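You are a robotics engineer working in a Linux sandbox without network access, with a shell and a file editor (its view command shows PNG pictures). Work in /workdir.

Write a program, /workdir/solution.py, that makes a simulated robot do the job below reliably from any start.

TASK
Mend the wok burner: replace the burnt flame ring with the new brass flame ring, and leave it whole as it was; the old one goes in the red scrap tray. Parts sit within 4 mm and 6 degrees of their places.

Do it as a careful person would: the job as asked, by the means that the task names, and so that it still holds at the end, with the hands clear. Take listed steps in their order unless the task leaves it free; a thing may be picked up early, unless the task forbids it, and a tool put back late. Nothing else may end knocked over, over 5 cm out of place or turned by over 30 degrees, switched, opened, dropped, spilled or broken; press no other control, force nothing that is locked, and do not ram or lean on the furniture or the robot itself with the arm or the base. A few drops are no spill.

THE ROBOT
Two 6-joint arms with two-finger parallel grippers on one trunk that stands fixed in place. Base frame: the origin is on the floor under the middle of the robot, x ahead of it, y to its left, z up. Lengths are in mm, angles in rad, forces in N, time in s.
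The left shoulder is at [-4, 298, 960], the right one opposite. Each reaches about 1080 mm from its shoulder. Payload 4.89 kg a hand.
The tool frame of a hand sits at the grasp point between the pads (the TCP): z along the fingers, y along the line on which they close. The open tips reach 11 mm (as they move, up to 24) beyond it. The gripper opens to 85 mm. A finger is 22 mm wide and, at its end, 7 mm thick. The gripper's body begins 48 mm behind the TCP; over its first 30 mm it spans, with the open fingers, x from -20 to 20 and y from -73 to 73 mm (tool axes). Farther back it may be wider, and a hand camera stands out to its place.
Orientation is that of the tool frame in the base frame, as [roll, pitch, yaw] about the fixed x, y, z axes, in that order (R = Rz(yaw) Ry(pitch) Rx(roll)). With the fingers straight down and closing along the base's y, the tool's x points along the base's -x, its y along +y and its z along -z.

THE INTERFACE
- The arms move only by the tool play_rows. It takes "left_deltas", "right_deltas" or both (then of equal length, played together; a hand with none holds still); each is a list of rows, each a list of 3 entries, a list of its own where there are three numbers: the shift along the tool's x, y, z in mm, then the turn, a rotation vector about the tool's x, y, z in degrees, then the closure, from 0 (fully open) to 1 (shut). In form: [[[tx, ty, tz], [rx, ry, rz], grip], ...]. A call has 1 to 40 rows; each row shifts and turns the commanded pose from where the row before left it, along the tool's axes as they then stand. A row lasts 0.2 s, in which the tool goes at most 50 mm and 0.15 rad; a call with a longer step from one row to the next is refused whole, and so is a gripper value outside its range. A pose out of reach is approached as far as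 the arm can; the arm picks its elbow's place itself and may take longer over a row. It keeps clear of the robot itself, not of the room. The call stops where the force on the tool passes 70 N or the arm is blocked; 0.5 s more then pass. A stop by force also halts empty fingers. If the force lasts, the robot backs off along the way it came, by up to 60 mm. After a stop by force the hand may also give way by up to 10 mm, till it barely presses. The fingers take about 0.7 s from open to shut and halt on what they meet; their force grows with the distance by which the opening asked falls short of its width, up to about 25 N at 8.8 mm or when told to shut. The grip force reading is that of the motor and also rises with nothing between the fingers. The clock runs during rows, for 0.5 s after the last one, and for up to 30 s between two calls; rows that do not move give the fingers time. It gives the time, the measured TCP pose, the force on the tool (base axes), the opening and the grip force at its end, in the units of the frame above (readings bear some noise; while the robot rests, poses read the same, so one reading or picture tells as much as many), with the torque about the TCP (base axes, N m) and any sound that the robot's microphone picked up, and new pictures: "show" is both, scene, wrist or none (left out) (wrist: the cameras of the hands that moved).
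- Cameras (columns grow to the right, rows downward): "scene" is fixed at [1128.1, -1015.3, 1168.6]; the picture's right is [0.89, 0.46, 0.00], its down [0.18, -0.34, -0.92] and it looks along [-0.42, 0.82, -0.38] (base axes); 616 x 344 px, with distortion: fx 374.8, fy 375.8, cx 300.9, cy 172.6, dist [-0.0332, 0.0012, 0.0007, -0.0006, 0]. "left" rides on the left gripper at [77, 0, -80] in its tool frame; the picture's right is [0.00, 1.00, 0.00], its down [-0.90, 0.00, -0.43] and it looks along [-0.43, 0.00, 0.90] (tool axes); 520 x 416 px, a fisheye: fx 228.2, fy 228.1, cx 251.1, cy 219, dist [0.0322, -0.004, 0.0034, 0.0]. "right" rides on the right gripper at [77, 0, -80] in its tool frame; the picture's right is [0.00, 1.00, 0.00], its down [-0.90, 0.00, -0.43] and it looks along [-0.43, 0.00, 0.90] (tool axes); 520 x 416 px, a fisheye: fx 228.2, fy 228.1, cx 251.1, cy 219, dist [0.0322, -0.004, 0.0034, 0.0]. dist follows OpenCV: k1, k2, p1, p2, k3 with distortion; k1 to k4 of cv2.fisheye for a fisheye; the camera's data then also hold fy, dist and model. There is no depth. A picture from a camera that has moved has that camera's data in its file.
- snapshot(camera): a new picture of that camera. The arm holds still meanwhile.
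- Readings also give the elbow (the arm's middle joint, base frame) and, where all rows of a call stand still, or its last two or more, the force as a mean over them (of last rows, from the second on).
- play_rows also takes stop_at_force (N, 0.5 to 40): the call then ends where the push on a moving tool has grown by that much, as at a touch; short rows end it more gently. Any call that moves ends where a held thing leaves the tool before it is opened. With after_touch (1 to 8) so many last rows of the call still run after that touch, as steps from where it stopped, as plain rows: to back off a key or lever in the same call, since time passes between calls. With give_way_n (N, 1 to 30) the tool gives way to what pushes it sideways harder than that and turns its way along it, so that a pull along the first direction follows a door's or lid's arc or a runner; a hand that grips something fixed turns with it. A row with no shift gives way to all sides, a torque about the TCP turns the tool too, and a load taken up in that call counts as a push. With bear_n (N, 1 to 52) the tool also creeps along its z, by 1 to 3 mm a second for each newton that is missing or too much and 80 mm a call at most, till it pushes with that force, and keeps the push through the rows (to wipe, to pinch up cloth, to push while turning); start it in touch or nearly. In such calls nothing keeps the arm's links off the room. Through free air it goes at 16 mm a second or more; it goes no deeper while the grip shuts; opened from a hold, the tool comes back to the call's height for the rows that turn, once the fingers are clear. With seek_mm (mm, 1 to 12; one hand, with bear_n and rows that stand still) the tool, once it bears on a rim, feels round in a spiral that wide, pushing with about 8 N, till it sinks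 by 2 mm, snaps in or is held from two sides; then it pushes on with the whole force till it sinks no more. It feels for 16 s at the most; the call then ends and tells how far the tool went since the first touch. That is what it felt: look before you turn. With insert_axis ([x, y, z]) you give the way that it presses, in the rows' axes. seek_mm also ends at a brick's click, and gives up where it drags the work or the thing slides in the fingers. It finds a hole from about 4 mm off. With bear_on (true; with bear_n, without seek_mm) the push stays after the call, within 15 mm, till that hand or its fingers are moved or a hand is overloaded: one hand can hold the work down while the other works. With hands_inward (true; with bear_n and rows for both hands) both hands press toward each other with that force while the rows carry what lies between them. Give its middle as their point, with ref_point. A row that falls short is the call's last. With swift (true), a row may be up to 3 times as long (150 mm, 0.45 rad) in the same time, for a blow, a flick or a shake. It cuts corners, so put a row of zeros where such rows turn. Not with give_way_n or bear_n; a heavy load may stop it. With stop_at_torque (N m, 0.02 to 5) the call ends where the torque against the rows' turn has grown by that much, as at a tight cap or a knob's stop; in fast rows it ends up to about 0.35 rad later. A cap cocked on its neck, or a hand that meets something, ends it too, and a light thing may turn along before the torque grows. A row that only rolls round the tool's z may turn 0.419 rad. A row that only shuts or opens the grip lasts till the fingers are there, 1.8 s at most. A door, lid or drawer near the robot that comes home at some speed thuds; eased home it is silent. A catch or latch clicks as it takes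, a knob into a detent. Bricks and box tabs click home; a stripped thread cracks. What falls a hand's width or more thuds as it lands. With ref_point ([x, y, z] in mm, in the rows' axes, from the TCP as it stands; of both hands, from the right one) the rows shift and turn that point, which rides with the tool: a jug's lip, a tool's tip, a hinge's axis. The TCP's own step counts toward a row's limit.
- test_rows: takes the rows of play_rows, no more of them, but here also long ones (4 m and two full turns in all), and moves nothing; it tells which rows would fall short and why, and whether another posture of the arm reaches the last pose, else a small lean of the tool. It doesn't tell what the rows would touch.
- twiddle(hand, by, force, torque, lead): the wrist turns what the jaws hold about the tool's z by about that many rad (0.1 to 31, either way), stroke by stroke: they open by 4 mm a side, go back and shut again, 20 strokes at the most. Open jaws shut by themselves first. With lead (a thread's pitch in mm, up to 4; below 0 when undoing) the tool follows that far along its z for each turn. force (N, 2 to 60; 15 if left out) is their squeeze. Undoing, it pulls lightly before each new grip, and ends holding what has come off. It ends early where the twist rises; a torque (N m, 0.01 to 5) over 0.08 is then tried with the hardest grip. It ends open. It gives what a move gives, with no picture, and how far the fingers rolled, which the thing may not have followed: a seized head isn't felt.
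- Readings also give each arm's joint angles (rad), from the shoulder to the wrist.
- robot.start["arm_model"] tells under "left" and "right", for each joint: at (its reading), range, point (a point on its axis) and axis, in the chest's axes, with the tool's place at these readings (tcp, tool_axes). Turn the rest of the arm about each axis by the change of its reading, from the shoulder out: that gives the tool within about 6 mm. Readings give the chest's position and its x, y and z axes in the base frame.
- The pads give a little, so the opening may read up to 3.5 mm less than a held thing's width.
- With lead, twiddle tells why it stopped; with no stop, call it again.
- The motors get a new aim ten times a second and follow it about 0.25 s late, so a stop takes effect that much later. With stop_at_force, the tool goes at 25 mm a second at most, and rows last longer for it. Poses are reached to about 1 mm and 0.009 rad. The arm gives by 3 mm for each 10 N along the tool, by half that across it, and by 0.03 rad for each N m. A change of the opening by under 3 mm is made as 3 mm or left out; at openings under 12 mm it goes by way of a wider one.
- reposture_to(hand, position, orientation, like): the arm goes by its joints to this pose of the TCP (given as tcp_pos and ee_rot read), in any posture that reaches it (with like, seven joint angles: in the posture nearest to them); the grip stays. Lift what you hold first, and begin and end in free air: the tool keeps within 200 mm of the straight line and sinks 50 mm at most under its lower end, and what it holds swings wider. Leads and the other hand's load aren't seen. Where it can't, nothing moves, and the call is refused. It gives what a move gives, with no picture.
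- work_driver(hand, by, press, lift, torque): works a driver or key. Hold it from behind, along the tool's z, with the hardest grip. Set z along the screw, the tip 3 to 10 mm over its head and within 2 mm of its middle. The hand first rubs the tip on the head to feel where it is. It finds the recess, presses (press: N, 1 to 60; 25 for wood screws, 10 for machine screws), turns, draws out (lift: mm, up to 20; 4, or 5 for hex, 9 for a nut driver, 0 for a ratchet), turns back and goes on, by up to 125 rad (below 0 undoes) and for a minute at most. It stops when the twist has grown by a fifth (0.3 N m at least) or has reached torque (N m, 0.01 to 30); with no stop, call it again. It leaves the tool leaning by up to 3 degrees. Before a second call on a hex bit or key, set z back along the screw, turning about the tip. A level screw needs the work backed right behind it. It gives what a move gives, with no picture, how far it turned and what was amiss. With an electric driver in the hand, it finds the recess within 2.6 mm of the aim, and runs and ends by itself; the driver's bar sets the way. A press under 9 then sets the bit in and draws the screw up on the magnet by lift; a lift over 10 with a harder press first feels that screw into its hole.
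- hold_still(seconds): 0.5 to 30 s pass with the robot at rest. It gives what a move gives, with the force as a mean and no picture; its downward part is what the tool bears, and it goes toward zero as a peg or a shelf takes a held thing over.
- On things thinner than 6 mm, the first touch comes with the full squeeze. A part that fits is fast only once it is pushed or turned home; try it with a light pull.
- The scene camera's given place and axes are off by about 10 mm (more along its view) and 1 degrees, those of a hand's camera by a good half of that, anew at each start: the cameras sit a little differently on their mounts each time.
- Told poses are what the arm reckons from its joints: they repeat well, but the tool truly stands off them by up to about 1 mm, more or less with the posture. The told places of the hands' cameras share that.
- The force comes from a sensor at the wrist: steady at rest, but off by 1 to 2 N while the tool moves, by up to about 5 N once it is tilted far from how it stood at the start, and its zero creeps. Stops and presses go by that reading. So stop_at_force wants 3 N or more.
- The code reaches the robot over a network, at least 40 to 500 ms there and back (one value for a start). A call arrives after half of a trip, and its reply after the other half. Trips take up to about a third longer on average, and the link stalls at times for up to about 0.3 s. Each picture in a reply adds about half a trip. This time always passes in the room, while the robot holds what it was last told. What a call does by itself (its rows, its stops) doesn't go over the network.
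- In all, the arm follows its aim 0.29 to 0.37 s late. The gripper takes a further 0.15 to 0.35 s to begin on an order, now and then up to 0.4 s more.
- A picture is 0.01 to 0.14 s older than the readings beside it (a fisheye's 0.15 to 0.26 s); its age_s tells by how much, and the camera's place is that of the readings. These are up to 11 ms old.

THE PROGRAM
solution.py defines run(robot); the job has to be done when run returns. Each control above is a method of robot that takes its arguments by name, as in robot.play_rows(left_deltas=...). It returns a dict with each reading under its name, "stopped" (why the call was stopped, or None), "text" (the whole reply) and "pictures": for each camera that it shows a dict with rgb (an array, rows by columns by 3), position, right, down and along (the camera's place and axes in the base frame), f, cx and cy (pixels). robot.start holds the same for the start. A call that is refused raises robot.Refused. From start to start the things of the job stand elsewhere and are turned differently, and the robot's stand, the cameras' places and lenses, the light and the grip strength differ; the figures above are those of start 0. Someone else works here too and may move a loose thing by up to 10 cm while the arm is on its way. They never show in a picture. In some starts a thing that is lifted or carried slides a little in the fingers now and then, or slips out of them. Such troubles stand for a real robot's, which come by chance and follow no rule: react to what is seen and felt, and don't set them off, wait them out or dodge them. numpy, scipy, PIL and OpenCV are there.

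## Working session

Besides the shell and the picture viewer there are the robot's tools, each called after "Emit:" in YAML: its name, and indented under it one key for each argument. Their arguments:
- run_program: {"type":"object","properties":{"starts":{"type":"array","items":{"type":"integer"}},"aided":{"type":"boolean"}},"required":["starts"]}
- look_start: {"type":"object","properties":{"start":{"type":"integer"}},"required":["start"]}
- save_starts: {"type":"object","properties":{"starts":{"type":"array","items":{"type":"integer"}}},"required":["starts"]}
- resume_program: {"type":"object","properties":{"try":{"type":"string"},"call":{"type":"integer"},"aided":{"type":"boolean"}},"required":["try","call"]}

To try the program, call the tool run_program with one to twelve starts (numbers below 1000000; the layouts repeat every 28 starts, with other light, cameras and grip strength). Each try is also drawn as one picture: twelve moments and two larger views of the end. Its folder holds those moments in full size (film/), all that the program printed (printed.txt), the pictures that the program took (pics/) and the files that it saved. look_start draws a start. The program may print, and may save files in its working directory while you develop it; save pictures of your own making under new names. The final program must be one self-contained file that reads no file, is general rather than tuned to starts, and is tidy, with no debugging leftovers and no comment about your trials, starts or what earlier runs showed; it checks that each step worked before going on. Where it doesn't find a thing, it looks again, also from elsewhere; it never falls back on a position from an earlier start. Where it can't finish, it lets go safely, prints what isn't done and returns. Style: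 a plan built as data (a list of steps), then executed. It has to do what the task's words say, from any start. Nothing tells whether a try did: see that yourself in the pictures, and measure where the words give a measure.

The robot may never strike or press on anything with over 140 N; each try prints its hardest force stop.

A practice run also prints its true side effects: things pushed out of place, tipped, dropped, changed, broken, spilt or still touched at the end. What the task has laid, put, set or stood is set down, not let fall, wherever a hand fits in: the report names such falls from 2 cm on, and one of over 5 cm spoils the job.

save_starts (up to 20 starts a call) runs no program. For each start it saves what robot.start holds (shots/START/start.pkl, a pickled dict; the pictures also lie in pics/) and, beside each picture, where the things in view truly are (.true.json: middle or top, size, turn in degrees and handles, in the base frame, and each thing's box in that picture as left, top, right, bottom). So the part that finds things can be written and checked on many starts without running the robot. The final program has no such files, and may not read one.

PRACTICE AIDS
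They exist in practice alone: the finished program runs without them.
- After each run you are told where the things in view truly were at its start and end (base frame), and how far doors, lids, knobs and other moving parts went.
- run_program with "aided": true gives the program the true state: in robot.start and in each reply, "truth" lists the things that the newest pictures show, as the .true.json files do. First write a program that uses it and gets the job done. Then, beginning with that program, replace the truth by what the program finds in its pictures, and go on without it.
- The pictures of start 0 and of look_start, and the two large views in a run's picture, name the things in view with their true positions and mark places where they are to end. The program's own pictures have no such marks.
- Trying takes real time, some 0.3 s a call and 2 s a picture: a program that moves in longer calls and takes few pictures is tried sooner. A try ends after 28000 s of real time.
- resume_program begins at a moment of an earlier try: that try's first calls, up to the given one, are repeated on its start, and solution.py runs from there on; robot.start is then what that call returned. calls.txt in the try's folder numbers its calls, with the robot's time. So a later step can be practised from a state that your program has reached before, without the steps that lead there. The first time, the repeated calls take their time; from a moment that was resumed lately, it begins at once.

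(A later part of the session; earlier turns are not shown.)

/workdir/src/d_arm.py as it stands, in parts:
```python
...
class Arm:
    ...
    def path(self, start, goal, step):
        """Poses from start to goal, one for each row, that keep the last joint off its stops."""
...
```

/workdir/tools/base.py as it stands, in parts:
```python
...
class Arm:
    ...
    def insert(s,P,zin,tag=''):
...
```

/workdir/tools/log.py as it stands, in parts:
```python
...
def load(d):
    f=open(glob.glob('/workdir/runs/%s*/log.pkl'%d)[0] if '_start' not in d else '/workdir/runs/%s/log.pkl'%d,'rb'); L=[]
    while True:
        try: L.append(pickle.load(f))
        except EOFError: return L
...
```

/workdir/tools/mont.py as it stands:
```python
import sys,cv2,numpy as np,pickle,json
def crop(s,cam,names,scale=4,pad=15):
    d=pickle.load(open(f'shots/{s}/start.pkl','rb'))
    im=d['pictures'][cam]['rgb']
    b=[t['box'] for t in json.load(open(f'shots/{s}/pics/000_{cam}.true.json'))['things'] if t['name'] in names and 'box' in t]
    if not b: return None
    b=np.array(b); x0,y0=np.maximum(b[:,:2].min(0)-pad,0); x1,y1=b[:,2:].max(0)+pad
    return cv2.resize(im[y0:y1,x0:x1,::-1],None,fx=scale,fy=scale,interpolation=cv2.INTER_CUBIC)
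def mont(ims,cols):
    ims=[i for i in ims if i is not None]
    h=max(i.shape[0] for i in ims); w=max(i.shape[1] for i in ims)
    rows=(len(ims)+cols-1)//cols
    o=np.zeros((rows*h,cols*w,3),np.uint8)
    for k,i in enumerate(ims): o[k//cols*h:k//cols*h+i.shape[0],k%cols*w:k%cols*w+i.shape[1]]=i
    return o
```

```bash
cd /workdir && cat src/e_grasps.py src/f_cell.py
```

```text
# ---------------------------------------------------------------- grasps, places and steps

@dataclass(eq=False)
class Grasp:
    """The tool's pose in a part's frame, the opening to come with and the part's width there.

    Grasps of one kind differ only by a turn about a round part's axis.
    """

    pose: np.ndarray
    opening: int
    width: float
    cost: float
    kind: tuple


def wall_grasps(radius, top, lowest, opening, width, pitches):
    """One finger inside a round wall and one outside, their lowest corners at that height."""
    for azimuth, side, pitch in product(circle(24), (-1, 1), pitches):
        height = lowest + fingertip_reach(width) * np.cos(pitch) + 11 * abs(np.sin(pitch))
        pose = (turn(z=azimuth) @ shift(radius - 1.3 * abs(pitch), 0, top)
                @ fingers_down(side * np.pi / 2, pitch) @ shift(z=(top - height) / np.cos(pitch)))
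        yield Grasp(pose, opening, width, 4 * abs(pitch), (side, pitch))


def cap_grasps():
    """Across the cap's rim."""
    for heading, pitch in product(circle(24), (0, 0.25, -0.25)):
        height = 1.7 + fingertip_reach(51.6) * np.cos(pitch) + 11 * abs(np.sin(pitch))
        yield Grasp(shift(z=height) @ fingers_down(heading, pitch), 72, 51.6, 4 * abs(pitch), (pitch,))


def support_grasps():
    """By the faces or, for a support that lies flat, from the arm's tip to the outer edge."""
    for heading, pitch in product((np.pi, 0), wrapped(circle(40))):
        pose = shift(-5, 0, 24) @ fingers_down(heading, pitch) @ shift(z=-9)
        yield Grasp(pose, 34, 12.0, 2 * abs(pitch) + 1.5 * (heading == 0), (heading, pitch))
    for heading, side, pitch in product((np.pi / 2, -np.pi / 2), (-1, 1), (0.7, 0.85, np.pi / 2)):
        axes = fingers_down(heading, side * pitch)
        tips = -20.2, np.sign(axes[1, 2]) * (4.0 - 11 * np.cos(pitch)), 21 - 11 * np.cos(pitch)
        pose = shift(*tips) @ axes @ shift(z=-fingertip_reach(71.5))
        yield Grasp(pose, 85, 71.5, 7.0, (heading, side, pitch))


@lru_cache(maxsize=None)
def grasps_of(shape):
    """The ways to hold a part of this shape, best first."""
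    if shape is SUPPORT:
        grasps = support_grasps()
    elif shape is CAP:
        grasps = cap_grasps()
    elif shape is SHIELD:
        grasps = wall_grasps(75.5, 30, 8, 26, 4.9, (0, 0.25, -0.25))
    else:
        grasps = wall_grasps(31.1, 22, 8, 42, 25.5, (0, 0.15, 0.3, 0.45, 0.6, 0.75))
    return sorted(grasps, key=lambda grasp: grasp.cost)


def rests_of(shape):
    """The poses in which a part lies steady on the table."""
    turns = [np.eye(4), turn(x=np.pi)]
    if shape is SUPPORT:
        turns = [turn(y=-0.64), turn(y=1.52), turn(x=np.pi / 2), turn(x=-np.pi / 2), turn(y=-2.8)]
    centred = [axes @ shift(*-shape.middle) for axes in turns]
    return [raised(pose, TABLE - carry(pose, shape.skin)[:, 2].min()) for pose in centred]


def backed(tool, distance):
    """The tool drawn back along its pads, as nearly upward as they allow."""
    way = UP - tool[:3, 1] * tool[2, 1]
    return shift(*way * distance / np.linalg.norm(way)) @ tool


@dataclass(eq=False)
class Place:
    """Poses for a part, best first, in the frame of the thing that takes it (or else the base's).

    depth is how far the part sinks into a fitting place; any_yaw lets it stand turned any way.
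    """

    name: str
    on: Thing
    poses: list
    depth: float = 0.0
    any_yaw: bool = False

    def in_base(self, pose):
        return pose if self.on is None else self.on.pose @ pose

    def holds(self, part):
        slack = 3.5 if self.depth else 15.0
        return any(part.shape.alike(self.in_base(pose), part.pose, slack, 0.09) for pose in self.poses)


@dataclass
class Step:
    """Bring a part to a place; without one, set it aside on the table."""

    part: Thing
    place: Place = None

    def __str__(self):
        return f'put the {self.part.name} {self.place.name if self.place else "aside"}'


# ---------------------------------------------------------------- the work table

class Bench:
    """What is known of the table, and how to look at it and move over it."""

    FOUND = 0.45

    def __init__(self, robot):
        self.robot = robot
        self.arms = [Arm(robot, side) for side in ('left', 'right')]
        self.arm = None
        self.hand = Thing('hand', None, np.eye(4))
        self.load = self.grasp = self.lost = None
        self.frame = Thing('burner frame', FRAME)
        self.burnt_ring = Thing('burnt flame ring', BURNT_RING, RING_SEAT, self.frame)
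        self.shield = Thing('wind shield', SHIELD, SHIELD_SEAT, self.frame)
        self.cap = Thing('burner cap', CAP, CAP_SEAT, self.frame)
        self.supports = [Thing(f'pan support {k + 1}', SUPPORT, socket, self.frame)
                         for k, socket in enumerate(SOCKETS)]
        self.block = Thing('slotted block', BLOCK)
        self.brass_ring = Thing('brass flame ring', BRASS_RING)
        self.tray = Thing('scrap tray', TRAY)
        self.leaflet = Thing('leaflet', LEAFLET)
        self.table = Thing('table', TABLE_TOP)
        self.things = [self.frame, self.burnt_ring, self.shield, self.cap, *self.supports,
                       self.block, self.brass_ring, self.tray, self.leaflet]

    @property
    def scene(self):
        """The things whose places are known."""
        return [thing for thing in self.things if thing.root.local is not None]

    def on_table(self, point, margin=0.0):
        if self.table.local is None:
            return True
        local = carry(inverse(self.table.pose), point)
        return bool(np.all(abs(local[:2]) < TABLE_TOP.high[:2] - margin))

    # -- moving

    def reaches(self, tool, spare=0.0):
        """Whether the arm gets there from above, and stays well off the wall behind the table."""
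        if self.table.local is not None:
            wrist_line = carry(inverse(self.table.pose) @ tool, [(0, 0, 0), (0, 0, -242)])
            if wrist_line[:, 1].max() > TABLE_TOP.high[1] - 170 - spare:
                return False
        return tilt(tool) > np.pi - 1.0 + spare / 100 and self.arm.reaches(tool, spare)

    def clearance(self, tool, opening, ignoring=None, step=6.0):
        """The room round the hand, and round its load (were it to slide) unless that is ignored."""
        points = carry(tool, hand_skin(int(np.clip(opening, 0, 85)), step))
        if self.load not in (None, ignoring):
            load = carry(tool @ self.load.local, self.load.shape.skin)
            points = np.vstack([points, load, load - 20 * UP])
        others = [thing for thing in self.scene if thing not in (self.load, ignoring)]
        return min(distance_to(others, points).min(), points[:, 2].min() - TABLE)

    def check_hold(self):
        """Raises a mishap if the load has left the fingers."""
        self.hand.local = self.arm.aim
        if self.load and self.arm.opening < max(self.grasp.width - 9, self.grasp.width / 3):
            self.lost, self.load = self.load, None
            note('LOST', self.lost.name, self.arm.opening, self.lost.pose[:3, 3])  # dev
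            self.lost.put(self.lost.pose, self.table)
            raise Mishap(f'the {self.lost.name} slipped from the fingers')

    def go(self, *goals, step=40.0):
        through = self.arm.move(*goals, step=step)
        if not through:
            self.arm.rest()
        self.check_hold()
        if not through:
            raise Mishap('the arm was stopped on its way')

    def feel(self, way, force=6.0, step=5.0):
        """Goes the way till the hand touches something, and tells how much of it is left."""
        left = self.arm.feel(way, force, step)
        self.check_hold()
        return left

    def travel(self, goal):
        """Up as far as is needed to clear everything, across, and down by feel."""
        start, opening = self.arm.aim, max(self.arm.opening, self.arm.asked_opening)
        lowest = min(start[2, 3], goal[2, 3])
        if np.linalg.norm((goal - start)[:2, 3]) > 60:
            lowest = max(lowest, TABLE + 125)
        for height in np.arange(lowest, TABLE + 500, 10.0):
            a, b = (raised(pose, max(height - pose[2, 3], 0)) for pose in (start, goal))
            if all(self.clearance(pose, opening) > 16 for pose in [b, a, *self.arm.path(a, b, 20)]):
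                break
        self.go(a, a, b, step=30.0 if self.load else 45.0)
        if b[2, 3] > goal[2, 3] + 1:
            if self.feel((goal - b)[:3, 3]) > 1:
                raise Mishap('something is in the way')
            self.arm.rest()

    # -- looking

    def look(self):
        picture = self.arm.look()
        self.hand.local = picture.tool
        return picture

    def viewpoint(self, target, distance, swing, pitch):
        """A free pose of the tool that shows the target from about that side, if there is one."""
        ahead = bearing(target - self.arm.base)
        for more, lean, farther in product((0, -0.4, -0.7), (0, 0.3, 0.6), (0, 50, 100)):
            axes = fingers_down(ahead + swing * (1 + more), pitch + lean)
            camera = axes @ MOUNT
            sight = camera[:3, :3] @ (0, -np.sin(0.3), np.cos(0.3))
            tool = shift(*target - (distance + farther) * sight - camera[:3, 3]) @ axes
            if self.reaches(tool, 5) and self.clearance(tool, 85) > 30:
                return tool
        return None

    def views(self, target, sides):
        """Pictures of the target from these sides: (distance, swing off the arm's bearing, pitch)."""
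        pictures = []
        for side in sides:
            tool = self.viewpoint(target, *side)
            if tool is not None:
                if not self.load:
                    self.arm.asked_opening = Arm.FULL_OPENING
                self.travel(tool)
                pictures.append(self.look())
        return pictures

    def standing(self, thing, pose=None):
        """The thing's pose, or that one, set upright on the table."""
        pose = thing.pose if pose is None else pose
        rest = 0 if thing is self.table else -thing.shape.low[2]
        return shift(*pose[:2, 3], TABLE + rest) @ turn(z=bearing(pose[:3, 0]))

    def fit_standing(self, thing, pictures, spread, rise=0.6):
        """Fits a thing that stands on the table, and tells how well the pictures agree."""
        thing.put(self.standing(thing), None)
        swivel = spread / thing.shape.radius * bool(thing.shape.period)
        fit(pictures, self.scene, [(thing, thing.pose, (spread, spread, rise, 0.002, 0.002, swivel))])
        return agreement(pictures, [thing], self.scene)

    def search(self, thing, pictures, centre, half, possible=None, rise=0.6, needed=FOUND):
        """Seeks a standing thing within half of the centre, and tells whether it is found."""
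        former, cell = thing.local, 4 + half / 300
        thing.put(self.standing(thing, np.eye(4)), None)
        evidence = Evidence(pictures, centre, half, cell)
        scene = self.scene + [thing] * (thing not in self.things)
        fitted = [(0.0, former)]
        for pose in evidence.candidates(thing, scene, [thing.pose], 4,
                                        possible or (lambda pose: self.on_table(pose[:3, 3]))):
            thing.put(pose, None)
            fitted.append((self.fit_standing(thing, pictures, cell, rise), thing.local))
        score, pose = max(fitted, key=lambda item: item[0])
        thing.local = pose if score > needed else former
        note('search', thing.name, [round(s, 2) for s, _ in fitted[1:]], told(pose))  # dev
        return score > needed

    def find(self, thing, pictures, centre, half, **options):
        """Seeks a standing thing in the pictures, and failing that in more from elsewhere."""
        if pictures and self.search(thing, pictures, centre, half, **options):
            return
        for offset, swing in (((0, 0), 0), ((-1, 0), 1), ((1, 0), -1), ((0, -1), 1), ((0, 1), -1)):
            target = np.r_[centre[:2] + np.multiply(offset, min(half, 400) / 2), TABLE]
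            fresh = self.views(target, [(400, 0.3 * swing, 0.2), (370, 1.5 * swing or 1.5, 0)])
            pictures += fresh
            if fresh and self.search(thing, fresh, centre, half, **options):
                return
        raise Failure(f'the {thing.name} is not to be found')

    def keep_track(self, thing, pictures):
        """Fits a standing thing anew, and tells whether it is still about where it was."""
        if thing in (None, self.table):
            return True
        former = thing.local
        score = self.fit_standing(thing, pictures, 2.5)
        note('track', thing.name, round(score, 2), told(inverse(former) @ thing.pose))  # dev
        if score < self.FOUND:
            thing.local = former
            if not self.search(thing, pictures, thing.middle, 130):
                self.find(thing, [], thing.middle, 200)
        return thing.shape.alike(former, thing.local, 5.0, 0.05)

    def review(self, pictures):
        """Brings the places of all standing things up to date, as far as the pictures show them."""
        for thing in self.scene:
            if thing.parent is None:
                former = thing.local
                if self.fit_standing(thing, pictures, 2.5) < self.FOUND:
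                    thing.local = former
                    self.search(thing, pictures, thing.middle, 130)

    # -- the first look round

    def find_burner(self):
        """Seeks the burner from where the hands are, turning them if need be."""
        pictures = [Picture(self.robot.start['pictures'][arm.side], arm.camera, arm.opening)
                    for arm in self.arms]
        for swing in (0, 0.8, -0.8):
            for arm in self.arms:
                arm.move(shift(*arm.aim[:3, 3]) @ fingers_down(swing * -arm.outward, 0.45))
                pictures.append(arm.look())
            if self.search(self.frame, pictures, (750, 0), 700, rise=3.0, needed=0.33):
                return pictures
        raise Failure('the burner is not to be found')

    def calibrate(self, arm, pictures, things, spread=4.0):
        """Measures how an arm's camera sits on its hand, together with the things' places."""
        for thing in things:
            thing.put(self.standing(thing), None)
        free = [(thing, thing.pose, (spread, spread, 0.3, 0.001, 0.001, spread / thing.shape.radius))
                for thing in things]
        fit([picture for picture in pictures if picture.camera is arm.camera], self.scene, free, arm.camera)
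        note('mount', told(inverse(MOUNT) @ arm.camera.mount), [told(t.pose) for t in things])  # dev

    def survey(self):
        """Finds everything, chooses the arm to work with and draws the other one back."""
        pictures = self.find_burner()
        burner = self.frame.middle
        self.arm, idle = sorted(self.arms, key=lambda arm: np.linalg.norm(arm.base - burner))
        idle.move(shift(*idle.base + (350, 0, 190)) @ fingers_down())
        pictures += self.views(burner, [(400, 0, 0.3), (370, 1.6, 0)])
        self.calibrate(self.arm, pictures, [self.frame])
        self.calibrate(idle, pictures, [self.frame], 0.1)
        work = [self.frame, self.block, self.brass_ring, self.tray]
        for thing in work[1:]:
            self.find(thing, pictures, burner, 520)
        self.calibrate(self.arm, pictures, work)
        self.calibrate(idle, pictures, work, 0.1)
        self.search(self.leaflet, pictures, burner, 560)
        self.find_table(pictures, work)
        pictures += self.views(burner + 30 * UP, [(220, 2.6, 0), (200, 0.4, 0.2), (230, -1.6, 0.1)])
        self.calibrate(self.arm, pictures, work)
        self.turn_valve_right(pictures[-5:])
        if not self.keep_track(self.frame, pictures[-3:]):
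            self.turn_valve_right(self.views(self.frame.middle, [(300, 0, 0.2), (300, 1.6, 0)]))

    def find_table(self, pictures, things):
        """Finds the table under the things. Its y axis is to point away from the robot."""
        def under_all(pose):
            return np.all(abs(carry(inverse(pose), middles)[:, :2]) < TABLE_TOP.high[:2] - 30)

        middles = np.array([thing.middle for thing in things])
        self.find(self.table, pictures, middles.mean(0), 420, possible=under_all, needed=0.4)
        if inverse(self.table.pose)[1, 3] > 0:
            self.table.local = self.table.pose @ turn(z=np.pi)

    def turn_valve_right(self, pictures):
        """The frame looks much the same at each third of a turn; only its valve tells them apart."""
        def score(pose):
            self.frame.local = pose
            return agreement(pictures, [self.frame], self.scene)

        self.frame.local = max([self.frame.pose @ turn(z=a) for a in circle(3)], key=score)
```

```bash
cd /workdir && cat src/g_job.py; cat build.sh; cat tools/sum.sh tools/replay.py tools/dev.py tools/log.py
```

```text
# ---------------------------------------------------------------- handling the parts

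class Fitter(Bench):
    """Takes parts up and puts them in their places."""

    HOVER = 45.0
    OFFSETS = [(0, 0), (0, 0.9), (0, -0.9), (2.5, 0), (-2.5, 0), (0, 1.8), (0, -1.8), (2.5, 1),
               (-2.5, -1), (2.5, -1), (-2.5, 1), (5, 0), (-5, 0)]

    def __init__(self, robot):
        super().__init__(robot)
        self.gripped = None
        self.slots = [Place('in the slotted block', self.block, [slot, slot @ turn(z=np.pi)], 20)
                      for slot in SLOTS]
        self.sockets = [Place('back in its socket', self.frame, [socket], 20) for socket in SOCKETS]

    # -- choosing

    def room_for(self, tool, grasp, part):
        """The room to spare round the open hand on its way down to this pose; 0 if there is none.

        More is asked for before a part is taken than when it is in the hand already.
        """
        needed, spare, above = (0.3, 0, 30) if self.load else (1.5, 6, 80)
        if not (self.reaches(tool, spare) and self.reaches(raised(tool, above), spare)):
            return 0.0
        room = np.inf
        for distance in (0, 12, 25, self.HOVER):
            room = min(room, self.clearance(backed(tool, distance), grasp.opening, part, 4.0))
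            if room < needed:
                return 0.0
        return room

    def wrist_turn(self, tool, other):
        return abs(self.arm.swing(tool)[0] - self.arm.swing(other)[0])

    def goal_for(self, part, grasp, place, coming_from):
        """The best of the place's poses for a part in this grasp, or None."""
        hold = inverse(part.local) if self.load else grasp.pose
        for pose in place.poses:
            goals = [pose @ turn(z=yaw) for yaw in (circle(24) if place.any_yaw else [0])]
            options = [(goal, place.in_base(goal) @ hold) for goal in goals]
            for goal, tool in sorted(options, key=lambda item: self.wrist_turn(item[1], coming_from)):
                if self.room_for(tool, grasp, part):
                    return goal
        return None

    def grasp_for(self, part, place):
        """The best grasp that serves both where the part is and where it is to go, or None."""
        if self.load:
            return None if self.goal_for(part, self.grasp, place, self.arm.aim) is None else self.grasp
        best, least, hopeless = None, np.inf, set()
        for grasp in grasps_of(part.shape):
            if grasp.cost > least:
                break
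            tool = part.pose @ grasp.pose
            room = 0 if grasp.kind in hopeless else self.room_for(tool, grasp, part)
            if not room:
                continue
            goal = self.goal_for(part, grasp, place, tool)
            if goal is None:
                hopeless.update([grasp.kind] * place.any_yaw)
                continue
            turning = (self.wrist_turn(tool, self.arm.aim) / 2
                       + self.wrist_turn(tool, place.in_base(goal) @ grasp.pose))
            cost = grasp.cost + 0.05 * turning + 0.5 / room
            if cost < least:
                best, least = grasp, cost
        return best

    def free_spots(self, part, radius, near):
        """Spots with that much room on the table, within easy reach; first those near a point."""
        others = [thing for thing in self.scene if thing is not part]
        disc = Solid([(0, 0), (radius, 0), (radius, 30), (0, 30)]).skin(15.0)
        spots = carry(self.table.pose, np.mgrid[-600:600:20, -350:350:20, 0:1].reshape(3, -1).T)
        spots = sorted((spot for spot in spots if self.on_table(spot, radius + 40)),
                       key=lambda spot: np.linalg.norm(spot - near)
                       + 150 * (not self.on_table(spot, radius + 110)))
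        for spot in spots:
            tool = shift(*spot + 60 * UP) @ fingers_down(bearing(spot - self.arm.base))
            if self.reaches(tool, 20) and distance_to(others, spot + disc).min() > 35:
                yield spot

    def aside(self, part):
        """A place on the table for a round part."""
        spots = islice(self.free_spots(part, part.shape.radius, self.frame.middle), 12)
        return Place('aside', None, [self.standing(part, shift(*spot)) for spot in spots], any_yaw=True)

    def stops_for(self, part):
        """Places where a part can be set down to be taken anew."""
        if part.shape is not SUPPORT:
            return [self.aside(part)]
        others = [support for support in self.supports if support is not part]
        stops = [place for place in self.slots + self.sockets if not any(map(place.holds, others))]
        ahead = (self.table.middle - self.arm.base) * (1, 1, 0)
        for spot in islice(self.free_spots(part, 60, self.arm.base + 600 * ahead / np.linalg.norm(ahead)), 1):
            poses = [shift(*spot[:2]) @ turn(z=yaw) @ rest for rest in rests_of(SUPPORT) for yaw in circle(8)]
            stops += [Place('on the table', self.table, [inverse(self.table.pose) @ pose]) for pose in poses]
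        return stops

    def route(self, part, place, regrasp):
        """The grasp and the next stop on the way to the place that needs the fewest regrasps.

        With regrasp, the part in the hand is to be set down on the table first.
        """
        def kinds(stop):
            if stop not in usable:
                load, self.load = self.load, None
                samples = {grasp.kind: grasp for grasp in grasps_of(part.shape)}.values()
                usable[stop] = {grasp.kind for grasp in samples
                                if self.goal_for(part, grasp, stop, self.arm.aim) is not None}
                self.load = load
            return usable[stop]

        level, spare, usable = [place], None, {}
        while level:
            for stop in level:
                grasp = None if regrasp and stop.depth else self.grasp_for(part, stop)
                if grasp:
                    return grasp, stop
            if spare is None:
                spare = [stop for stop in self.stops_for(part) if stop is not place]
            onward = set().union(*map(kinds, level))
            level = [stop for stop in spare if kinds(stop) & onward or not part.shape.period]
            spare = [stop for stop in spare if stop not in level]
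        raise Failure(f'no grasp takes the {part.name} {place.name}')

    # -- seeing the parts

    def fit_resting(self, part, pictures, spread=1.2):
        """Fits a part that rests on something else, and tells how well the pictures agree."""
        about, angle = part.pose @ shift(*part.shape.middle), spread / 50
        fit(pictures, self.scene,
            [(part, about, [spread] * 3 + [angle, angle, angle * bool(part.shape.period)])])
        return agreement(pictures, [part], self.scene)

    def confirm(self, part, pictures):
        """Raises a mishap unless the pictures show the part about where it is thought to be."""
        former = part.pose
        if not self.keep_track(part.root, pictures):
            raise Mishap(f'the {part.root.name} has been moved')
        if part.parent is not None:
            score = self.fit_resting(part, pictures)
            note('confirm', part.name, round(score, 2), told(inverse(former) @ part.pose))  # dev
            if score < 0.4:
                self.lost = part
                raise Mishap(f'the {part.name} is not where it should be')

    def fit_held(self, pictures):
        """Finds the load in the fingers, in which it may have slid down or turned.

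        Only edges that stay put from picture to picture count, since the background does not.
        """
        stills = [picture.from_hand() for picture in pictures]
        part, down = Thing(self.load.name, self.load.shape), -pictures[-1].tool[2, :3]
        spread = (1, 0.5, 2, 0.004, 0.03, 0.004) if self.grasp.width == 12 else (2, 1, 2, 0.04, 0.04, 0.01)
        best = -np.inf
        for angle, slide in product((0, 0.13, -0.13, 0.27, -0.27), range(0, 33, 4)):
            part.local = shift(*slide * down) @ turn(y=angle) @ self.gripped
            fit(stills, [part], [(part, np.eye(4), spread)])
            points, tangents = visible_edges(stills[0], [part], [part])
            shown = np.prod([still.bears_out(points, tangents) + 0.05 for still in stills], axis=0)
            shown, weights = shown ** (1 / len(stills)), 1 + 1.5 * tangents[:, 1] ** 2
            change = part.local @ inverse(self.gripped)
            along = change[:3, 3] @ down
            odd = (np.linalg.norm(change[:3, 3] - along * down) / 1.5,
                   np.linalg.norm(rotation_vector(change)) / 0.035)
            merit = (shown - 0.3) @ weights - 4 * min(abs(along) / 3, 1) - 2 * np.log1p(np.square(odd)).sum()
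            if merit > best:
                best, self.load.local = merit, part.local
                share = shown @ weights / (weights.sum() + 5)  # dev
            if merit > 60:
                break
        note('held', part.name, len(pictures), round(best, 1), round(share, 2), told(self.load.local @ inverse(self.gripped)))  # dev

    def recover(self):
        """Finds the part that has gone astray, however it lies."""
        part = self.lost
        near, part.parent, part.local = part.middle, None, None
        pictures = self.views(np.r_[near[:2], TABLE + 40], [(300, 0, 0), (250, 1.7, 0.15), (250, -1.7, 0.15), (250, 0.4, 0.5)])
        _pickle.dump(dict(part=part.name, near=near, mount=self.arm.camera.mount, pics=[p.data for p in pictures], things={t.name: (t.parent and t.parent.name, t.local) for t in self.things + [self.table]}), open('lost.pkl', 'wb'))  # dev
        raise Failure(f'the {part.name} is not to be found')

    # -- taking and placing

    def take(self, part, grasp):
        self.arm.asked_opening = grasp.opening
        self.travel(backed(part.pose @ grasp.pose, self.HOVER))
        self.confirm(part, [self.look()])
        note('take', part.name, np.round(grasp.kind, 2), round(self.arm.swing(self.arm.aim)[0], 2))  # dev
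        tool = part.pose @ grasp.pose
        self.go(backed(tool, self.HOVER - 10), step=10.0)
        if self.feel((tool - self.arm.aim)[:3, 3]) > 1.5:
            raise Mishap(f'the fingers met something at the {part.name}')
        self.arm.rest()
        self.arm.set_opening(0)
        note('grip', self.arm.opening, self.arm.force, told(inverse(tool) @ self.arm.measured))  # dev
        if not -4 < self.arm.opening - grasp.width < 3:
            self.arm.set_opening(grasp.opening)
            raise Mishap(f'the fingers missed the {part.name}')
        miss = (tool[:3, 3] - self.arm.position) @ tool[:3, :3] * (1, 0, 1)
        self.load, self.grasp, self.gripped = part, grasp, shift(*miss) @ inverse(grasp.pose)
        part.parent, part.local = self.hand, self.gripped
        if self.feel(30 * UP, force=25.0) > 1:
            self.feel((tool - self.arm.aim)[:3, 3] - UP, force=40.0)
            self.let_go(self.table)
            self.lost = part
            raise Mishap(f'the {part.name} is stuck')

    def line_up(self, place):
        """Brings the load over its place, by sight of both, and gives its goal there."""
        part = self.load
        goal = self.goal_for(part, self.grasp, place, self.arm.aim)
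        if goal is None:
            raise Mishap(f'the {part.name} cannot get to its place as it is held')
        pictures = []
        for sideways, height in ((14, 60), (-14, 37)):
            self.travel(raised(place.in_base(goal) @ inverse(part.local), height) @ shift(y=sideways))
            pictures.append(self.look())
            self.fit_held(pictures)
        if not self.keep_track(place.on, pictures):
            raise Mishap(f'the {place.on.name} has been moved')
        return goal

    def steer_to(self, tool):
        """Makes good what the joints' friction has left of the level way to the pose."""
        self.arm.rest()
        for _ in range(2):
            miss = (tool[:3, 3] - self.arm.position) * (1, 1, 0)
            note('   steer', miss)  # dev
            if np.linalg.norm(miss) < 0.55:
                break
            if np.linalg.norm(miss) > 5:
                raise Mishap('the arm does not get there')
            self.go(shift(*miss * 0.7) @ self.arm.aim)

    def lower_into(self, place, goal, offset):
        """Lowers the load by feel, that far off its goal, and tells whether it went home."""
        seat = place.in_base(goal)
        tool = shift(*seat[:3, :2] @ offset) @ seat @ inverse(self.load.local)
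        self.go(raised(tool, 37), step=10.0)
        if not self.feel((place.depth + 5 - 37) * UP) and place.depth:
            self.steer_to(tool)
        for force in (5.0, 14.0):
            free = self.arm.force  # dev
            self.feel((tool[2, 3] - 5 - self.arm.aim[2, 3]) * UP, force, step=1.5)
            short = self.arm.aim[2, 3] - tool[2, 3]
            note('lower', offset, round(short, 1), 'F', (self.arm.force - free) @ seat[:3, :3], 'at', (self.arm.position - (seat @ inverse(self.load.local))[:3, 3]) @ seat[:3, :3])  # dev
            if not 2.5 < short < place.depth - 2:
                break
        if -4.9 < short < (2.5 if place.depth else 9.0):
            return True
        self.go(raised(tool, 50), step=12.0)
        return False

    def let_go(self, on):
        part, self.load = self.load, None
        part.put(part.pose, on)
        self.arm.set_opening(self.grasp.opening)
        self.go(backed(self.arm.aim, self.HOVER), step=12.0)

    def set_down(self, place):
        """Puts the load in the place, trying close by if it lands on the rim; tells if that worked."""
        part = self.load
        for offset in self.OFFSETS if place.depth else [(0, 0)]:
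            goal = self.line_up(place)
            if self.lower_into(place, goal, offset):
                self.let_go(place.on)
                part.local = goal
                self.confirm(part, [self.look()])
                return True
        return False

    def back_off(self):
        """Draws the hand back from whatever it has met and takes a new look at the table."""
        self.go(backed(self.arm.aim, 50), step=12.0)
        if not self.lost:
            self.review(self.views(np.r_[self.arm.aim[:2, 3], TABLE], [(360, 0, 0)]))

    def do(self, step):
        """Works at the step till the part is seen in its place."""
        part, upset, regrasp = step.part, False, False
        for _ in range(14):
            try:
                if upset:
                    self.back_off()
                if self.lost:
                    self.recover()
                place = step.place or self.aside(part)
                if not self.load and place.holds(part):
                    part.put(part.pose, place.on)
                    return
                grasp, stop = self.route(part, place, regrasp and self.load)
                if not self.load:
                    self.take(part, grasp)
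                regrasp = upset = not self.set_down(stop)
            except Mishap as mishap:
                note('MISHAP', mishap)  # dev
                upset = True
        raise Failure(f'the {part.name} does not get to its place')

    def withdraw(self):
        """Sets down whatever is still in the hand and takes the hand clear."""
        with suppress(Mishap, self.robot.Refused):
            if self.load:
                for spot in islice(self.free_spots(self.load, 60, self.load.middle), 1):
                    with suppress(Mishap):
                        self.travel(shift(*spot + 70 * UP - self.load.middle) @ self.arm.aim)
            if self.load:
                self.feel((TABLE - self.arm.aim[2, 3]) * UP)
                self.let_go(self.table)
        if self.arm:
            with suppress(Mishap, self.robot.Refused):
                self.go(raised(self.arm.aim, max(TABLE + 260 - self.arm.aim[2, 3], 1)))

    # -- the plan

    def plan(self):
        frame = self.frame
        spots = sorted(product((0, -6, 6, -12, 12), (0, -11, 11, -22, 22)), key=np.linalg.norm)
        tray = Place('in the scrap tray', self.tray, [shift(x, y, TRAY_FLOOR) for x, y in spots], any_yaw=True)
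        return [
            *map(Step, self.supports, self.slots),
            Step(self.cap),
            Step(self.shield),
            Step(self.burnt_ring, tray),
            Step(self.brass_ring, Place('on the burner', frame, [RING_SEAT], 7, any_yaw=True)),
            Step(self.shield, Place('back on the burner', frame, [SHIELD_SEAT], 16)),
            Step(self.cap, Place('back on the burner', frame, [CAP_SEAT], 9)),
            *map(Step, self.supports[::-1], self.sockets[::-1]),
        ]


def run(robot):
    fitter = Fitter(robot)
    steps = fitter.plan()
    try:
        fitter.survey()
        while steps:
            note('==', steps[0])  # dev
            fitter.do(steps[0])
            del steps[0]
    except (Failure, Mishap, robot.Refused) as trouble:
        note('FAIL', trouble)  # dev
        print(f'Stopped: {trouble}. Not done: {"; ".join(map(str, steps))}.')
    fitter.withdraw()
#!/bin/bash
cd /workdir
if [ "$1" = final ]; then cat src/*.py | grep -v '# dev$' > solution.py
else cat src/*.py tools/notes.py $1 tools/rec.py > solution.py; fi
python -c "import ast;ast.parse(open('solution.py').read())" && wc -l solution.py
#!/bin/bash
for d in /workdir/runs/$1*; do echo "## $(basename $d) steps $(grep -c '==' $d/notes.txt) taps $(grep -c 'lower' $d/notes.txt)"; grep -E "LOST|MISHAP|NOT SEATED|STOP|FAIL" $d/notes.txt | cut -c1-${2:-260}; awk '/search/ && n {print} /==/{n=1}' $d/notes.txt | cut -c1-150; done
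# replays a logged try offline; hooks can be set before calling go()
from dev import *
import dev
class Fake:
    class Refused(Exception): pass
    def __init__(s,L,stop=None): s.L=L; s.n=0; s.start=L[0][2]; s.stop=stop
    def __getattr__(s,name):
        def call(**k):
            if s.n+1>=len(s.L) or (s.stop and s.n>=s.stop): raise StopIteration
            if s.L[s.n+1][0]!=name:
                if name=='snapshot':
                    while s.L[s.n+1][0]!=name: s.n+=1
                else: return s.last
            s.n+=1; r=s.L[s.n][2]
            if name!='snapshot': s.last=r
            return r
        return call
def go(run_,stop=None):
    dev.REC=Fake(log.load(run_),stop)
    try: dev.run(dev.REC)
    except (StopIteration, dev.Failure): pass
import sys,glob,pickle,time,re
sys.path.insert(0,'/workdir/tools')
from mont import mont
import log
for _f in sorted(glob.glob('/workdir/src/*.py')): exec(compile(open(_f).read(),_f,'exec'))
exec(open('/workdir/tools/notes.py').read())
np.set_printoptions(precision=2,suppress=True,linewidth=200)
def overlay(pic,things,scene,crop=None,sc=2):
    x0,y0,x1,y1=crop or (0,0,520,330)
    im=cv2.resize((255*(pic.data['rgb'][y0:y1,x0:x1,::-1]/255.)**.75).astype(np.uint8),None,fx=sc,fy=sc,interpolation=cv2.INTER_CUBIC)
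    P,T=visible_edges(pic,things,scene)
    if len(P):
        _,o,s=pic.crossings(P,T,3); q=(s*np.exp(-.5*o**2)).max(1)
        for u,k in zip(pic.project(P),q): cv2.circle(im,tuple(int(x) for x in np.round(((u-[x0,y0])+.5)*sc-.5)),1,(0,255,0) if k>.4 else (0,0,255),-1)
    return im
def burner():
    f=Thing('frame',FRAME,shift(z=TABLE))
    return [f,Thing('ring',BURNT_RING,RING_SEAT,f),Thing('shield',SHIELD,SHIELD_SEAT,f),Thing('cap',CAP,CAP_SEAT,f)]+[Thing('s%d'%k,SUPPORT,s,f) for k,s in enumerate(SOCKETS)]
def desc(t): 
    p=t.pose; return '%s %s yaw %.1f tilt %.1f'%(t.name,p[:3,3].round(1),np.degrees(bearing(p[:3,0])),np.degrees(angle_between(p[:3,2],UP)))
import pickle,glob,sys,cv2,numpy as np
sys.path.insert(0,'/workdir/tools')
from mont import mont
def load(d):
    f=open(glob.glob('/workdir/runs/%s*/log.pkl'%d)[0] if '_start' not in d else '/workdir/runs/%s/log.pkl'%d,'rb'); L=[]
    while True:
        try: L.append(pickle.load(f))
        except EOFError: return L
def pics(L):
    return [(i,c,p) for i,(n,k,r) in enumerate(L) for c,p in r.get('pictures',{}).items() if c!='scene']
if __name__=='__main__':
    # log.py run cols scale [call numbers]
    ims=[]
    for d in sys.argv[1].split(','):
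        L=load(d); want=[int(x) for x in sys.argv[4:]]
        for i,c,p in pics(L):
            if want and i not in want: continue
            im=cv2.resize(np.ascontiguousarray(p['rgb'][...,::-1]),None,fx=float(sys.argv[3]),fy=float(sys.argv[3]),interpolation=cv2.INTER_AREA)
            cv2.putText(im,'%d %s'%(i,c[0]),(3,14),0,0.5,(0,255,255),1); ims.append(im)
    cv2.imwrite('/workdir/tmp/a.png',mont(ims,int(sys.argv[2])))
```

```bash
cd /workdir && ls runs/019_start10 runs/019_start10/film; cat runs/019_start10/calls.txt | sed -n 85,106p | cut -c1-250; python tools/log.py 019_start10 2 1.2 87 97 99 101 103; cat tools/notes.py tools/rec.py; nproc; free -g
```

```text
runs/019_start10:
calls.txt
film
film.png
log.pkl
lost.pkl
notes.txt
pics
printed.txt
solution.py

runs/019_start10/film:
00_0s.png
01_21s.png
02_39s.png
03_58s.png
04_77s.png
05_90s.png
06_109s.png
07_123s.png
08_149s.png
09_180s.png
10_203s.png
11_234s.png
85 195.5 s snapshot
86 200.5 s play_rows
87 200.8 s snapshot
88 202.8 s play_rows
89 205.2 s play_rows
90 206.6 s play_rows
91 208.9 s play_rows
92 211.3 s play_rows
93 214.2 s play_rows
94 215.5 s play_rows
95 218.0 s play_rows
96 220.4 s play_rows
97 220.7 s snapshot
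98 222.6 s play_rows
99 222.9 s snapshot
100 224.7 s play_rows
101 224.9 s snapshot
102 231.5 s play_rows
103 231.8 s snapshot
104 233.7 s play_rows

def told(pose):
    if pose is None: return None
    return '<%.1f %.1f %.1f|%.1f %.1f %.1f>' % (*pose[:3, 3], *np.degrees(rotation_vector(pose)))
NOTES = None
def note(*a):
    print('[%d]' % REC.n if globals().get('REC') else '', *[np.round(x, 1) if isinstance(x, np.ndarray) else round(x, 2) if isinstance(x, float) else x for x in a], flush=True, file=NOTES)
np.set_printoptions(legacy='1.25', suppress=True)


import pickle as _pickle, time as _time, traceback as _tb
_run = run
class _Rec:
    def __init__(self, robot):
        self._r = robot; self.start = robot.start; self.Refused = robot.Refused
        self._f = open('log.pkl', 'wb'); self._put(('start', {}, robot.start)); self.n = 0
    def _put(self, x):
        _pickle.dump(x, self._f); self._f.flush()
    def __getattr__(self, name):
        def call(**k):
            r = getattr(self._r, name)(**k); self.n += 1
            self._put((name, k, r))
            if r.get('stopped') and 'as was asked' not in r['stopped'] or 'out of reach' in r['text']:
                note('%s STOP %s' % (r.get('time_s'), [l[:170] for l in r['text'].split('\n') if not l.startswith(('left_', 'right_', 'chest', 'time', 'right joints', 'left joints'))]))
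            return r
        return call
def run(robot):
    global REC, NOTES
    NOTES = open('notes.txt', 'w')
    t = _time.time(); c = _time.process_time(); REC = _Rec(robot)
    try:
        _run(REC)
    except Exception:
        print(_tb.format_exc())
    print('real %.0f cpu %.0f calls %d' % (_time.time() - t, _time.process_time() - c, REC.n))
2
               total        used        free      shared  buff/cache   available
Mem:               3           0           3           0           0           3
Swap:              0           0           0
```

View /workdir/tmp/a.png

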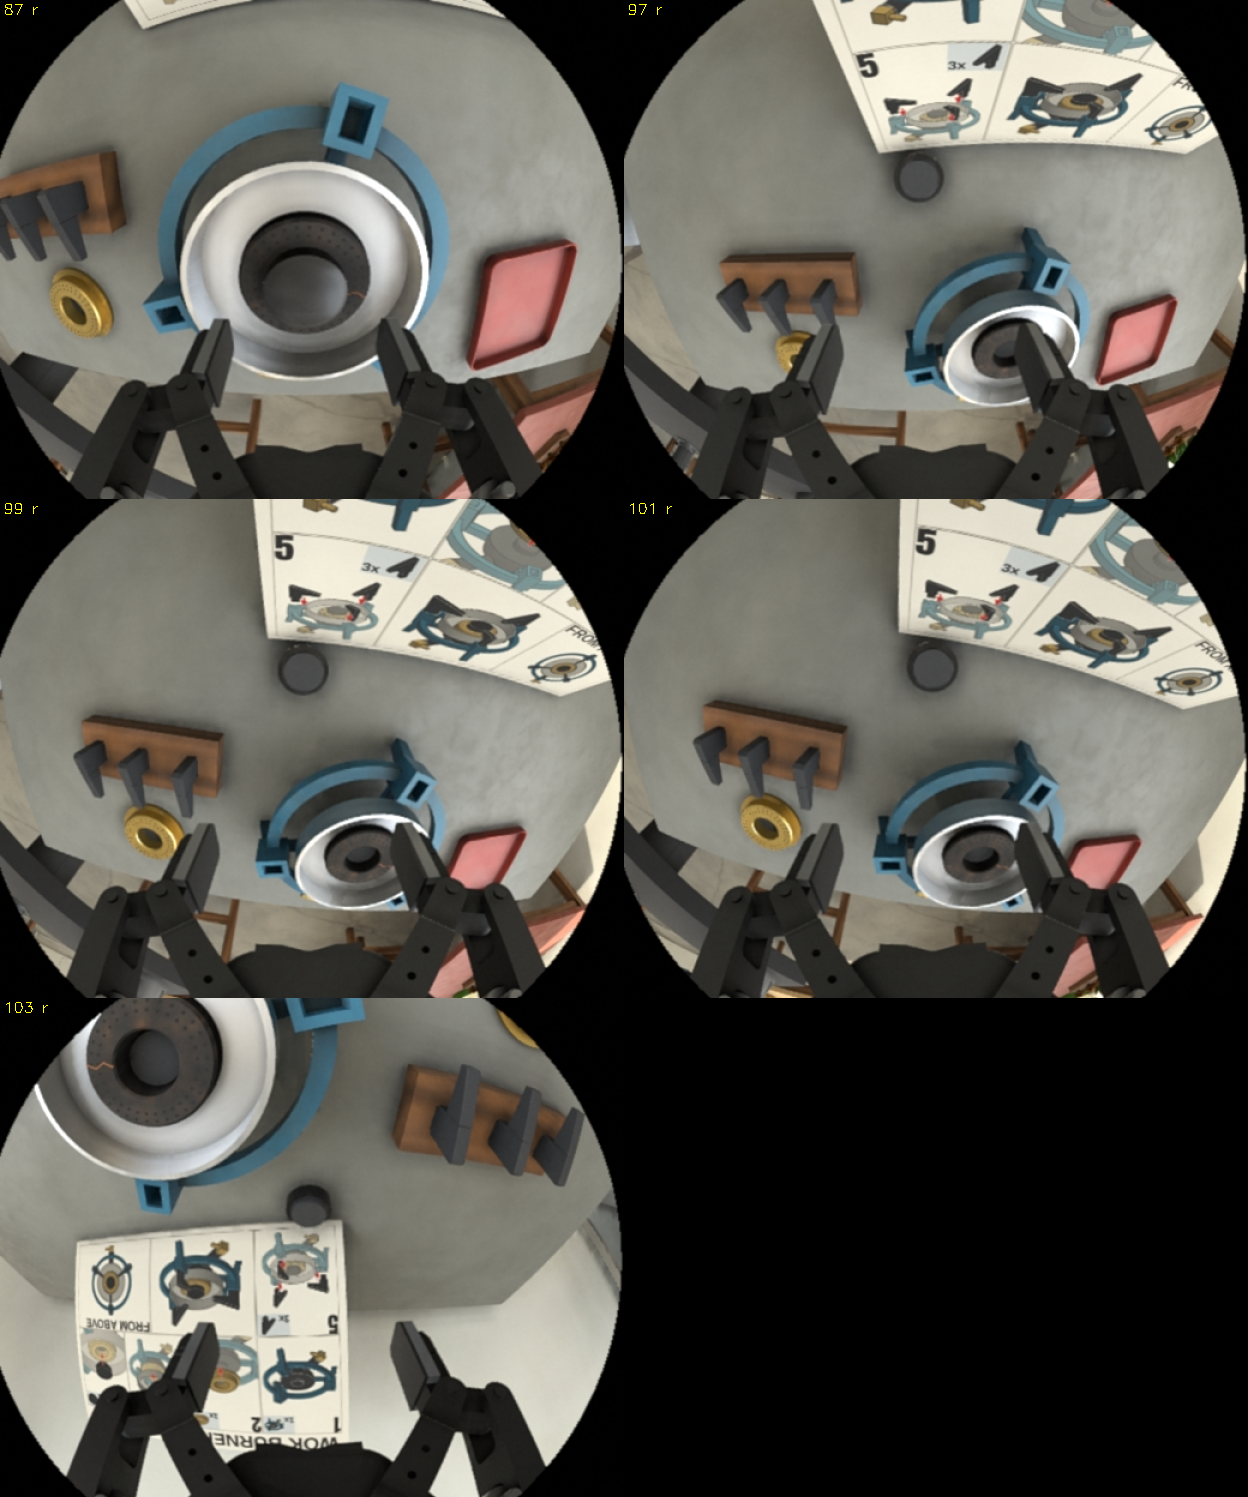

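```bash
cd /workdir && cat runs/019_start10/printed.txt; cat > tmp/q.py <<'E'
import sys; sys.path.insert(0,'/workdir/tools')
from dev import *
L=log.load('019_start10')
for i in range(92,104):
    n,k,r=L[i]
    if n!='play_rows': continue
    rows=k['right_deltas']
    print(i,len(rows),r['time_s'],r['right_tcp_pos'],r['right_ee_rot'],r['right_joint angles'],r['stopped'])
    if i in(96,102): print(r['text'][:700]); print(np.array([a+b for a,b,c in rows]))
L=log.load('019_start16')
n,k,r=L[147]; print(r['text'][:900]); print(np.array([a+b for a,b,c in k['left_deltas']]))
E
python tmp/q.py; ls shots | tr '\n' ' '; cat shots/0/*right*.true.json | head -c 1500
```

```text
Stopped: the burner cap is not to be found. Not done: put the burner cap aside; put the wind shield aside; put the burnt flame ring in the scrap tray; put the brass flame ring on the burner; put the wind shield back on the burner; put the burner cap back on the burner; put the pan support 3 back in its socket; put the pan support 2 back in its socket; put the pan support 1 back in its socket.
real 281 cpu 22 calls 104
92 7 211.3 [856.6, -226.1, 874.4] [-3.141, 0.014, 0.801] [0.077, 0.906, 0.0, 0.937, 1.831, 1.581, 2.419] None
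93 11 214.2 [882.6, -64.6, 904.3] [3.138, 0.0, 0.784] [0.258, 1.19, 0.0, 0.307, 1.499, 1.574, 2.616] stopped in row 9 (right hand): the held thing left the tool; the commanded pose is now the measured one
94 2 215.5 [882.6, -64.8, 904.6] [3.138, 0.0, 0.784] [0.258, 1.19, 0.0, 0.307, 1.499, 1.574, 2.616] None
95 7 218.0 [880.8, -65.0, 953.4] [3.134, -0.005, 0.783] [0.258, 1.267, 0.0, 0.026, 1.3, 1.574, 2.616] None
96 26 220.4 [880.8, -65.0, 953.5] [3.134, -0.005, 0.783] [0.258, 1.267, 0.0, 0.026, 1.3, 1.574, 2.616] None
time_s: 220.4
left_tcp_pos: [409.0, 419.8, 1148.4]
left_ee_rot: [-3.136, 0.004, 3.138]
left_contact_force: [-0.5, -0.5, 0.3]
left_ft_torque: [0.1, -0.08, 0.0]
left_width: 85.2
left_finger_force: 0.0
left_joint angles: [-0.398, -0.407, 0.0, 1.874, 1.468, 1.566, -0.4]
left_elbow: [-93.1, 347.9, 1349.9]
right_tcp_pos: [880.8, -65.0, 953.5]
right_ee_rot: [3.134, -0.005, 0.783]
right_contact_force: [-0.6, -0.2, 0.0]
right_ft_torque: [0.02, -0.09, 0.01]
right_width: 85.2
right_finger_force: 0.0
right_joint angles: [0.258, 1.267, 0.0, 0.026, 1.3, 1.574, 2.616]
right_elbow: [450.1, -310.1, 1087.0]
right hand out of reach, approached as far as the arm can: row 3 (row 3: joint 3 at its end (1 is at th
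[[ 0.    0.    0.    0.   -0.   -0.  ]
 [ 0.    0.    0.    0.    0.    0.  ]
 [-1.37 -0.51 -1.95 -0.04 -0.75 -7.2 ]
 [-1.32 -0.68 -1.93 -0.14 -0.76 -7.2 ]
 [-1.25 -0.84 -1.92 -0.24 -0.76 -7.2 ]
 [-1.16 -0.98 -1.91 -0.33 -0.76 -7.19]
 [-1.05 -1.11 -1.9  -0.43 -0.76 -7.19]
 [-0.93 -1.22 -1.89 -0.53 -0.76 -7.18]
 [-0.8  -1.31 -1.89 -0.63 -0.76 -7.17]
 [-0.66 -1.38 -1.9  -0.73 -0.76 -7.16]
 [-0.5  -1.43 -1.91 -0.82 -0.76 -7.15]
 [-0.35 -1.46 -1.92 -0.92 -0.77 -7.14]
 [-0.19 -1.46 -1.94 -1.02 -0.77 -7.13]
 [-0.04 -1.44 -1.97 -1.12 -0.77 -7.11]
 [ 0.11 -1.4  -2.   -1.21 -0.77 -7.1 ]
 [ 0.25 -1.33 -2.03 -1.31 -0.77 -7.08]
 [ 0.38 -1.25 -2.06 -1.41 -0.77 -7.06]
 [ 0.5  -1.14 -2.1  -1.5  -0.77 -7.04]
 [ 0.61 -1.02 -2.13 -1.6  -0.77 -7.02]
 [ 0.69 -0.88 -2.17 -1.69 -0.78 -7.  ]
 [ 0.76 -0.72 -2.2  -1.79 -0.78 -6.97]
 [ 0.81 -0.56 -2.23 -1.88 -0.78 -6.95]
 [ 0.84 -0.38 -2.26 -1.98 -0.78 -6.92]
 [ 0.84 -0.2  -2.28 -2.07 -0.78 -6.9 ]
 [ 0.    0.    0.    0.    0.    0.  ]
 [ 0.    0.    0.    0.    0.    0.  ]]
98 34 222.6 [878.8, -67.9, 953.1] [3.131, 0.01, 0.971] [0.26, 1.25, 0.0, 0.059, 1.309, 1.585, 2.431] None
100 17 224.7 [876.1, -67.9, 952.4] [3.129, 0.023, 1.03] [0.264, 1.239, 0.0, 0.082, 1.312, 1.595, 2.374] None
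102 27 231.5 [852.5, -97.8, 946.7] [-3.14, 0.497, -2.333] [0.145, 0.742, 0.0, 1.232, 2.379, 1.274, -0.602] None
time_s: 231.5
left_tcp_pos: [409.1, 419.6, 1148.4]
left_ee_rot: [-3.136, 0.004, 3.138]
left_contact_force: [-0.4, 0.0, 0.3]
left_mean force: [-0.58, 0.05, 0.36]
left_ft_torque: [-0.01, -0.05, 0.01]
left_width: 85.2
left_finger_force: 0.0
left_joint angles: [-0.396, -0.407, 0.0, 1.874, 1.468, 1.566, -0.4]
left_elbow: [-93.1, 347.9, 1349.9]
right_tcp_pos: [852.5, -97.8, 946.7]
right_ee_rot: [-3.14, 0.497, -2.333]
right_contact_force: [-0.6, 0.3, -0.7]
right_mean force: [-0.51, 0.82, -0.81]
right_ft_torque: [0.01, -0.13, -0.06]
right_width: 85.2
right_finger_force: 0.1
right_joint angles: [0.145, 0.742, 0.0, 1.232, 2.379, 1.274, -0.602]
right_elbow: [342.9, -372.0, 1273.8]
right joints allow a 
[[ 0.    0.    0.    0.    0.   -0.  ]
 [ 0.    0.    0.    0.    0.    0.  ]
 [-1.64 -0.25  0.28 -0.2  -1.1  -7.27]
 [-1.59 -0.45  0.31 -0.35 -1.1  -7.27]
 [-1.52 -0.65  0.34 -0.51 -1.11 -7.26]
 [-1.41 -0.84  0.36 -0.66 -1.11 -7.25]
 [-1.29 -1.02  0.38 -0.81 -1.12 -7.23]
 [-1.14 -1.18  0.39 -0.96 -1.12 -7.21]
 [-0.98 -1.32  0.39 -1.11 -1.12 -7.19]
 [-0.8  -1.43  0.38 -1.25 -1.13 -7.16]
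 [-0.61 -1.53  0.36 -1.4  -1.13 -7.14]
 [-0.4  -1.6   0.33 -1.55 -1.14 -7.1 ]
 [-0.2  -1.65  0.29 -1.7  -1.14 -7.07]
 [ 0.01 -1.67  0.24 -1.85 -1.14 -7.03]
 [ 0.22 -1.66  0.19 -1.99 -1.15 -6.99]
 [ 0.43 -1.62  0.12 -2.14 -1.15 -6.95]
 [ 0.62 -1.56  0.05 -2.28 -1.16 -6.9 ]
 [ 0.81 -1.48 -0.02 -2.42 -1.16 -6.85]
 [ 0.98 -1.37 -0.1  -2.56 -1.16 -6.8 ]
 [ 1.13 -1.24 -0.18 -2.7  -1.17 -6.74]
 [ 1.26 -1.09 -0.26 -2.84 -1.17 -6.69]
 [ 1.37 -0.92 -0.34 -2.98 -1.18 -6.62]
 [ 1.46 -0.73 -0.41 -3.12 -1.18 -6.56]
 [ 1.52 -0.54 -0.47 -3.26 -1.18 -6.49]
 [ 1.56 -0.34 -0.53 -3.39 -1.19 -6.42]
 [ 0.    0.    0.    0.    0.    0.  ]
 [ 0.    0.    0.    0.    0.    0.  ]]
time_s: 321.9
left_tcp_pos: [1016.4, 264.8, 904.7]
left_ee_rot: [3.14, 0.302, 2.412]
left_contact_force: [-0.9, 0.1, -3.1]
left_ft_torque: [-0.08, -0.01, 0.04]
left_width: 24.8
left_finger_force: 28.1
left_joint angles: [-0.03, 1.332, 0.0, 0.105, 1.66, 1.367, -0.735]
left_elbow: [473.0, 425.1, 1060.9]
left hand out of reach, approached as far as the arm can: row 12 (row 12: joint 3 at its end (1 is at the shoulder); short by 10.0 mm and 0.0 rad)
right_tcp_pos: [409.3, -420.0, 1150.0]
right_ee_rot: [3.141, 0.004, -3.141]
right_contact_force: [-0.3, -0.2, 0.0]
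right_ft_torque: [0.02, -0.05, 0.02]
right_width: 85.2
right_finger_force: 0.0
right_joint angles: [-0.394, -0.407, 0.0, 1.871, 1.468, 1.569, -0.394]
right_elbow: [-92.1, -348.9, 1349.9]
left joints allow a turn about the tool's z of: [2.269, -3.665]
chest position: [0.0, 0.1, 960.0]
chest axes: [[1.0, 0.0, 0.0], [0.0, 1.0, 0.0], [0.
[[ -5.95  -0.04 -19.46   0.     0.    -0.  ]
 [ -5.95  -0.04 -19.46   0.     0.     0.  ]
 [  0.     0.     0.     0.     0.     0.  ]
 [-21.94  18.83   6.67  -0.25  -0.03  -0.78]
 [-22.19  18.5    6.76  -0.25  -0.03  -0.78]
 [-22.44  18.17   6.85  -0.25  -0.03  -0.78]
 [-22.68  17.83   6.94  -0.25  -0.03  -0.78]
 [-22.91  17.49   7.03  -0.25  -0.03  -0.78]
 [-23.15  17.15   7.11  -0.25  -0.03  -0.78]
 [-23.37  16.8    7.2   -0.25  -0.03  -0.78]
 [-23.6   16.45   7.28  -0.25  -0.02  -0.78]
 [-23.82  16.1    7.36  -0.25  -0.02  -0.78]
 [  0.     0.     0.     0.     0.     0.  ]
 [  0.     0.     0.     0.     0.     0.  ]]
0 1 10 11 12 13 14 15 16 17 18 19 2 20 21 22 23 24 25 26 27 3 4 5 6 7 8 9 cat: 'shots/0/*right*.true.json': No such file or directory
```

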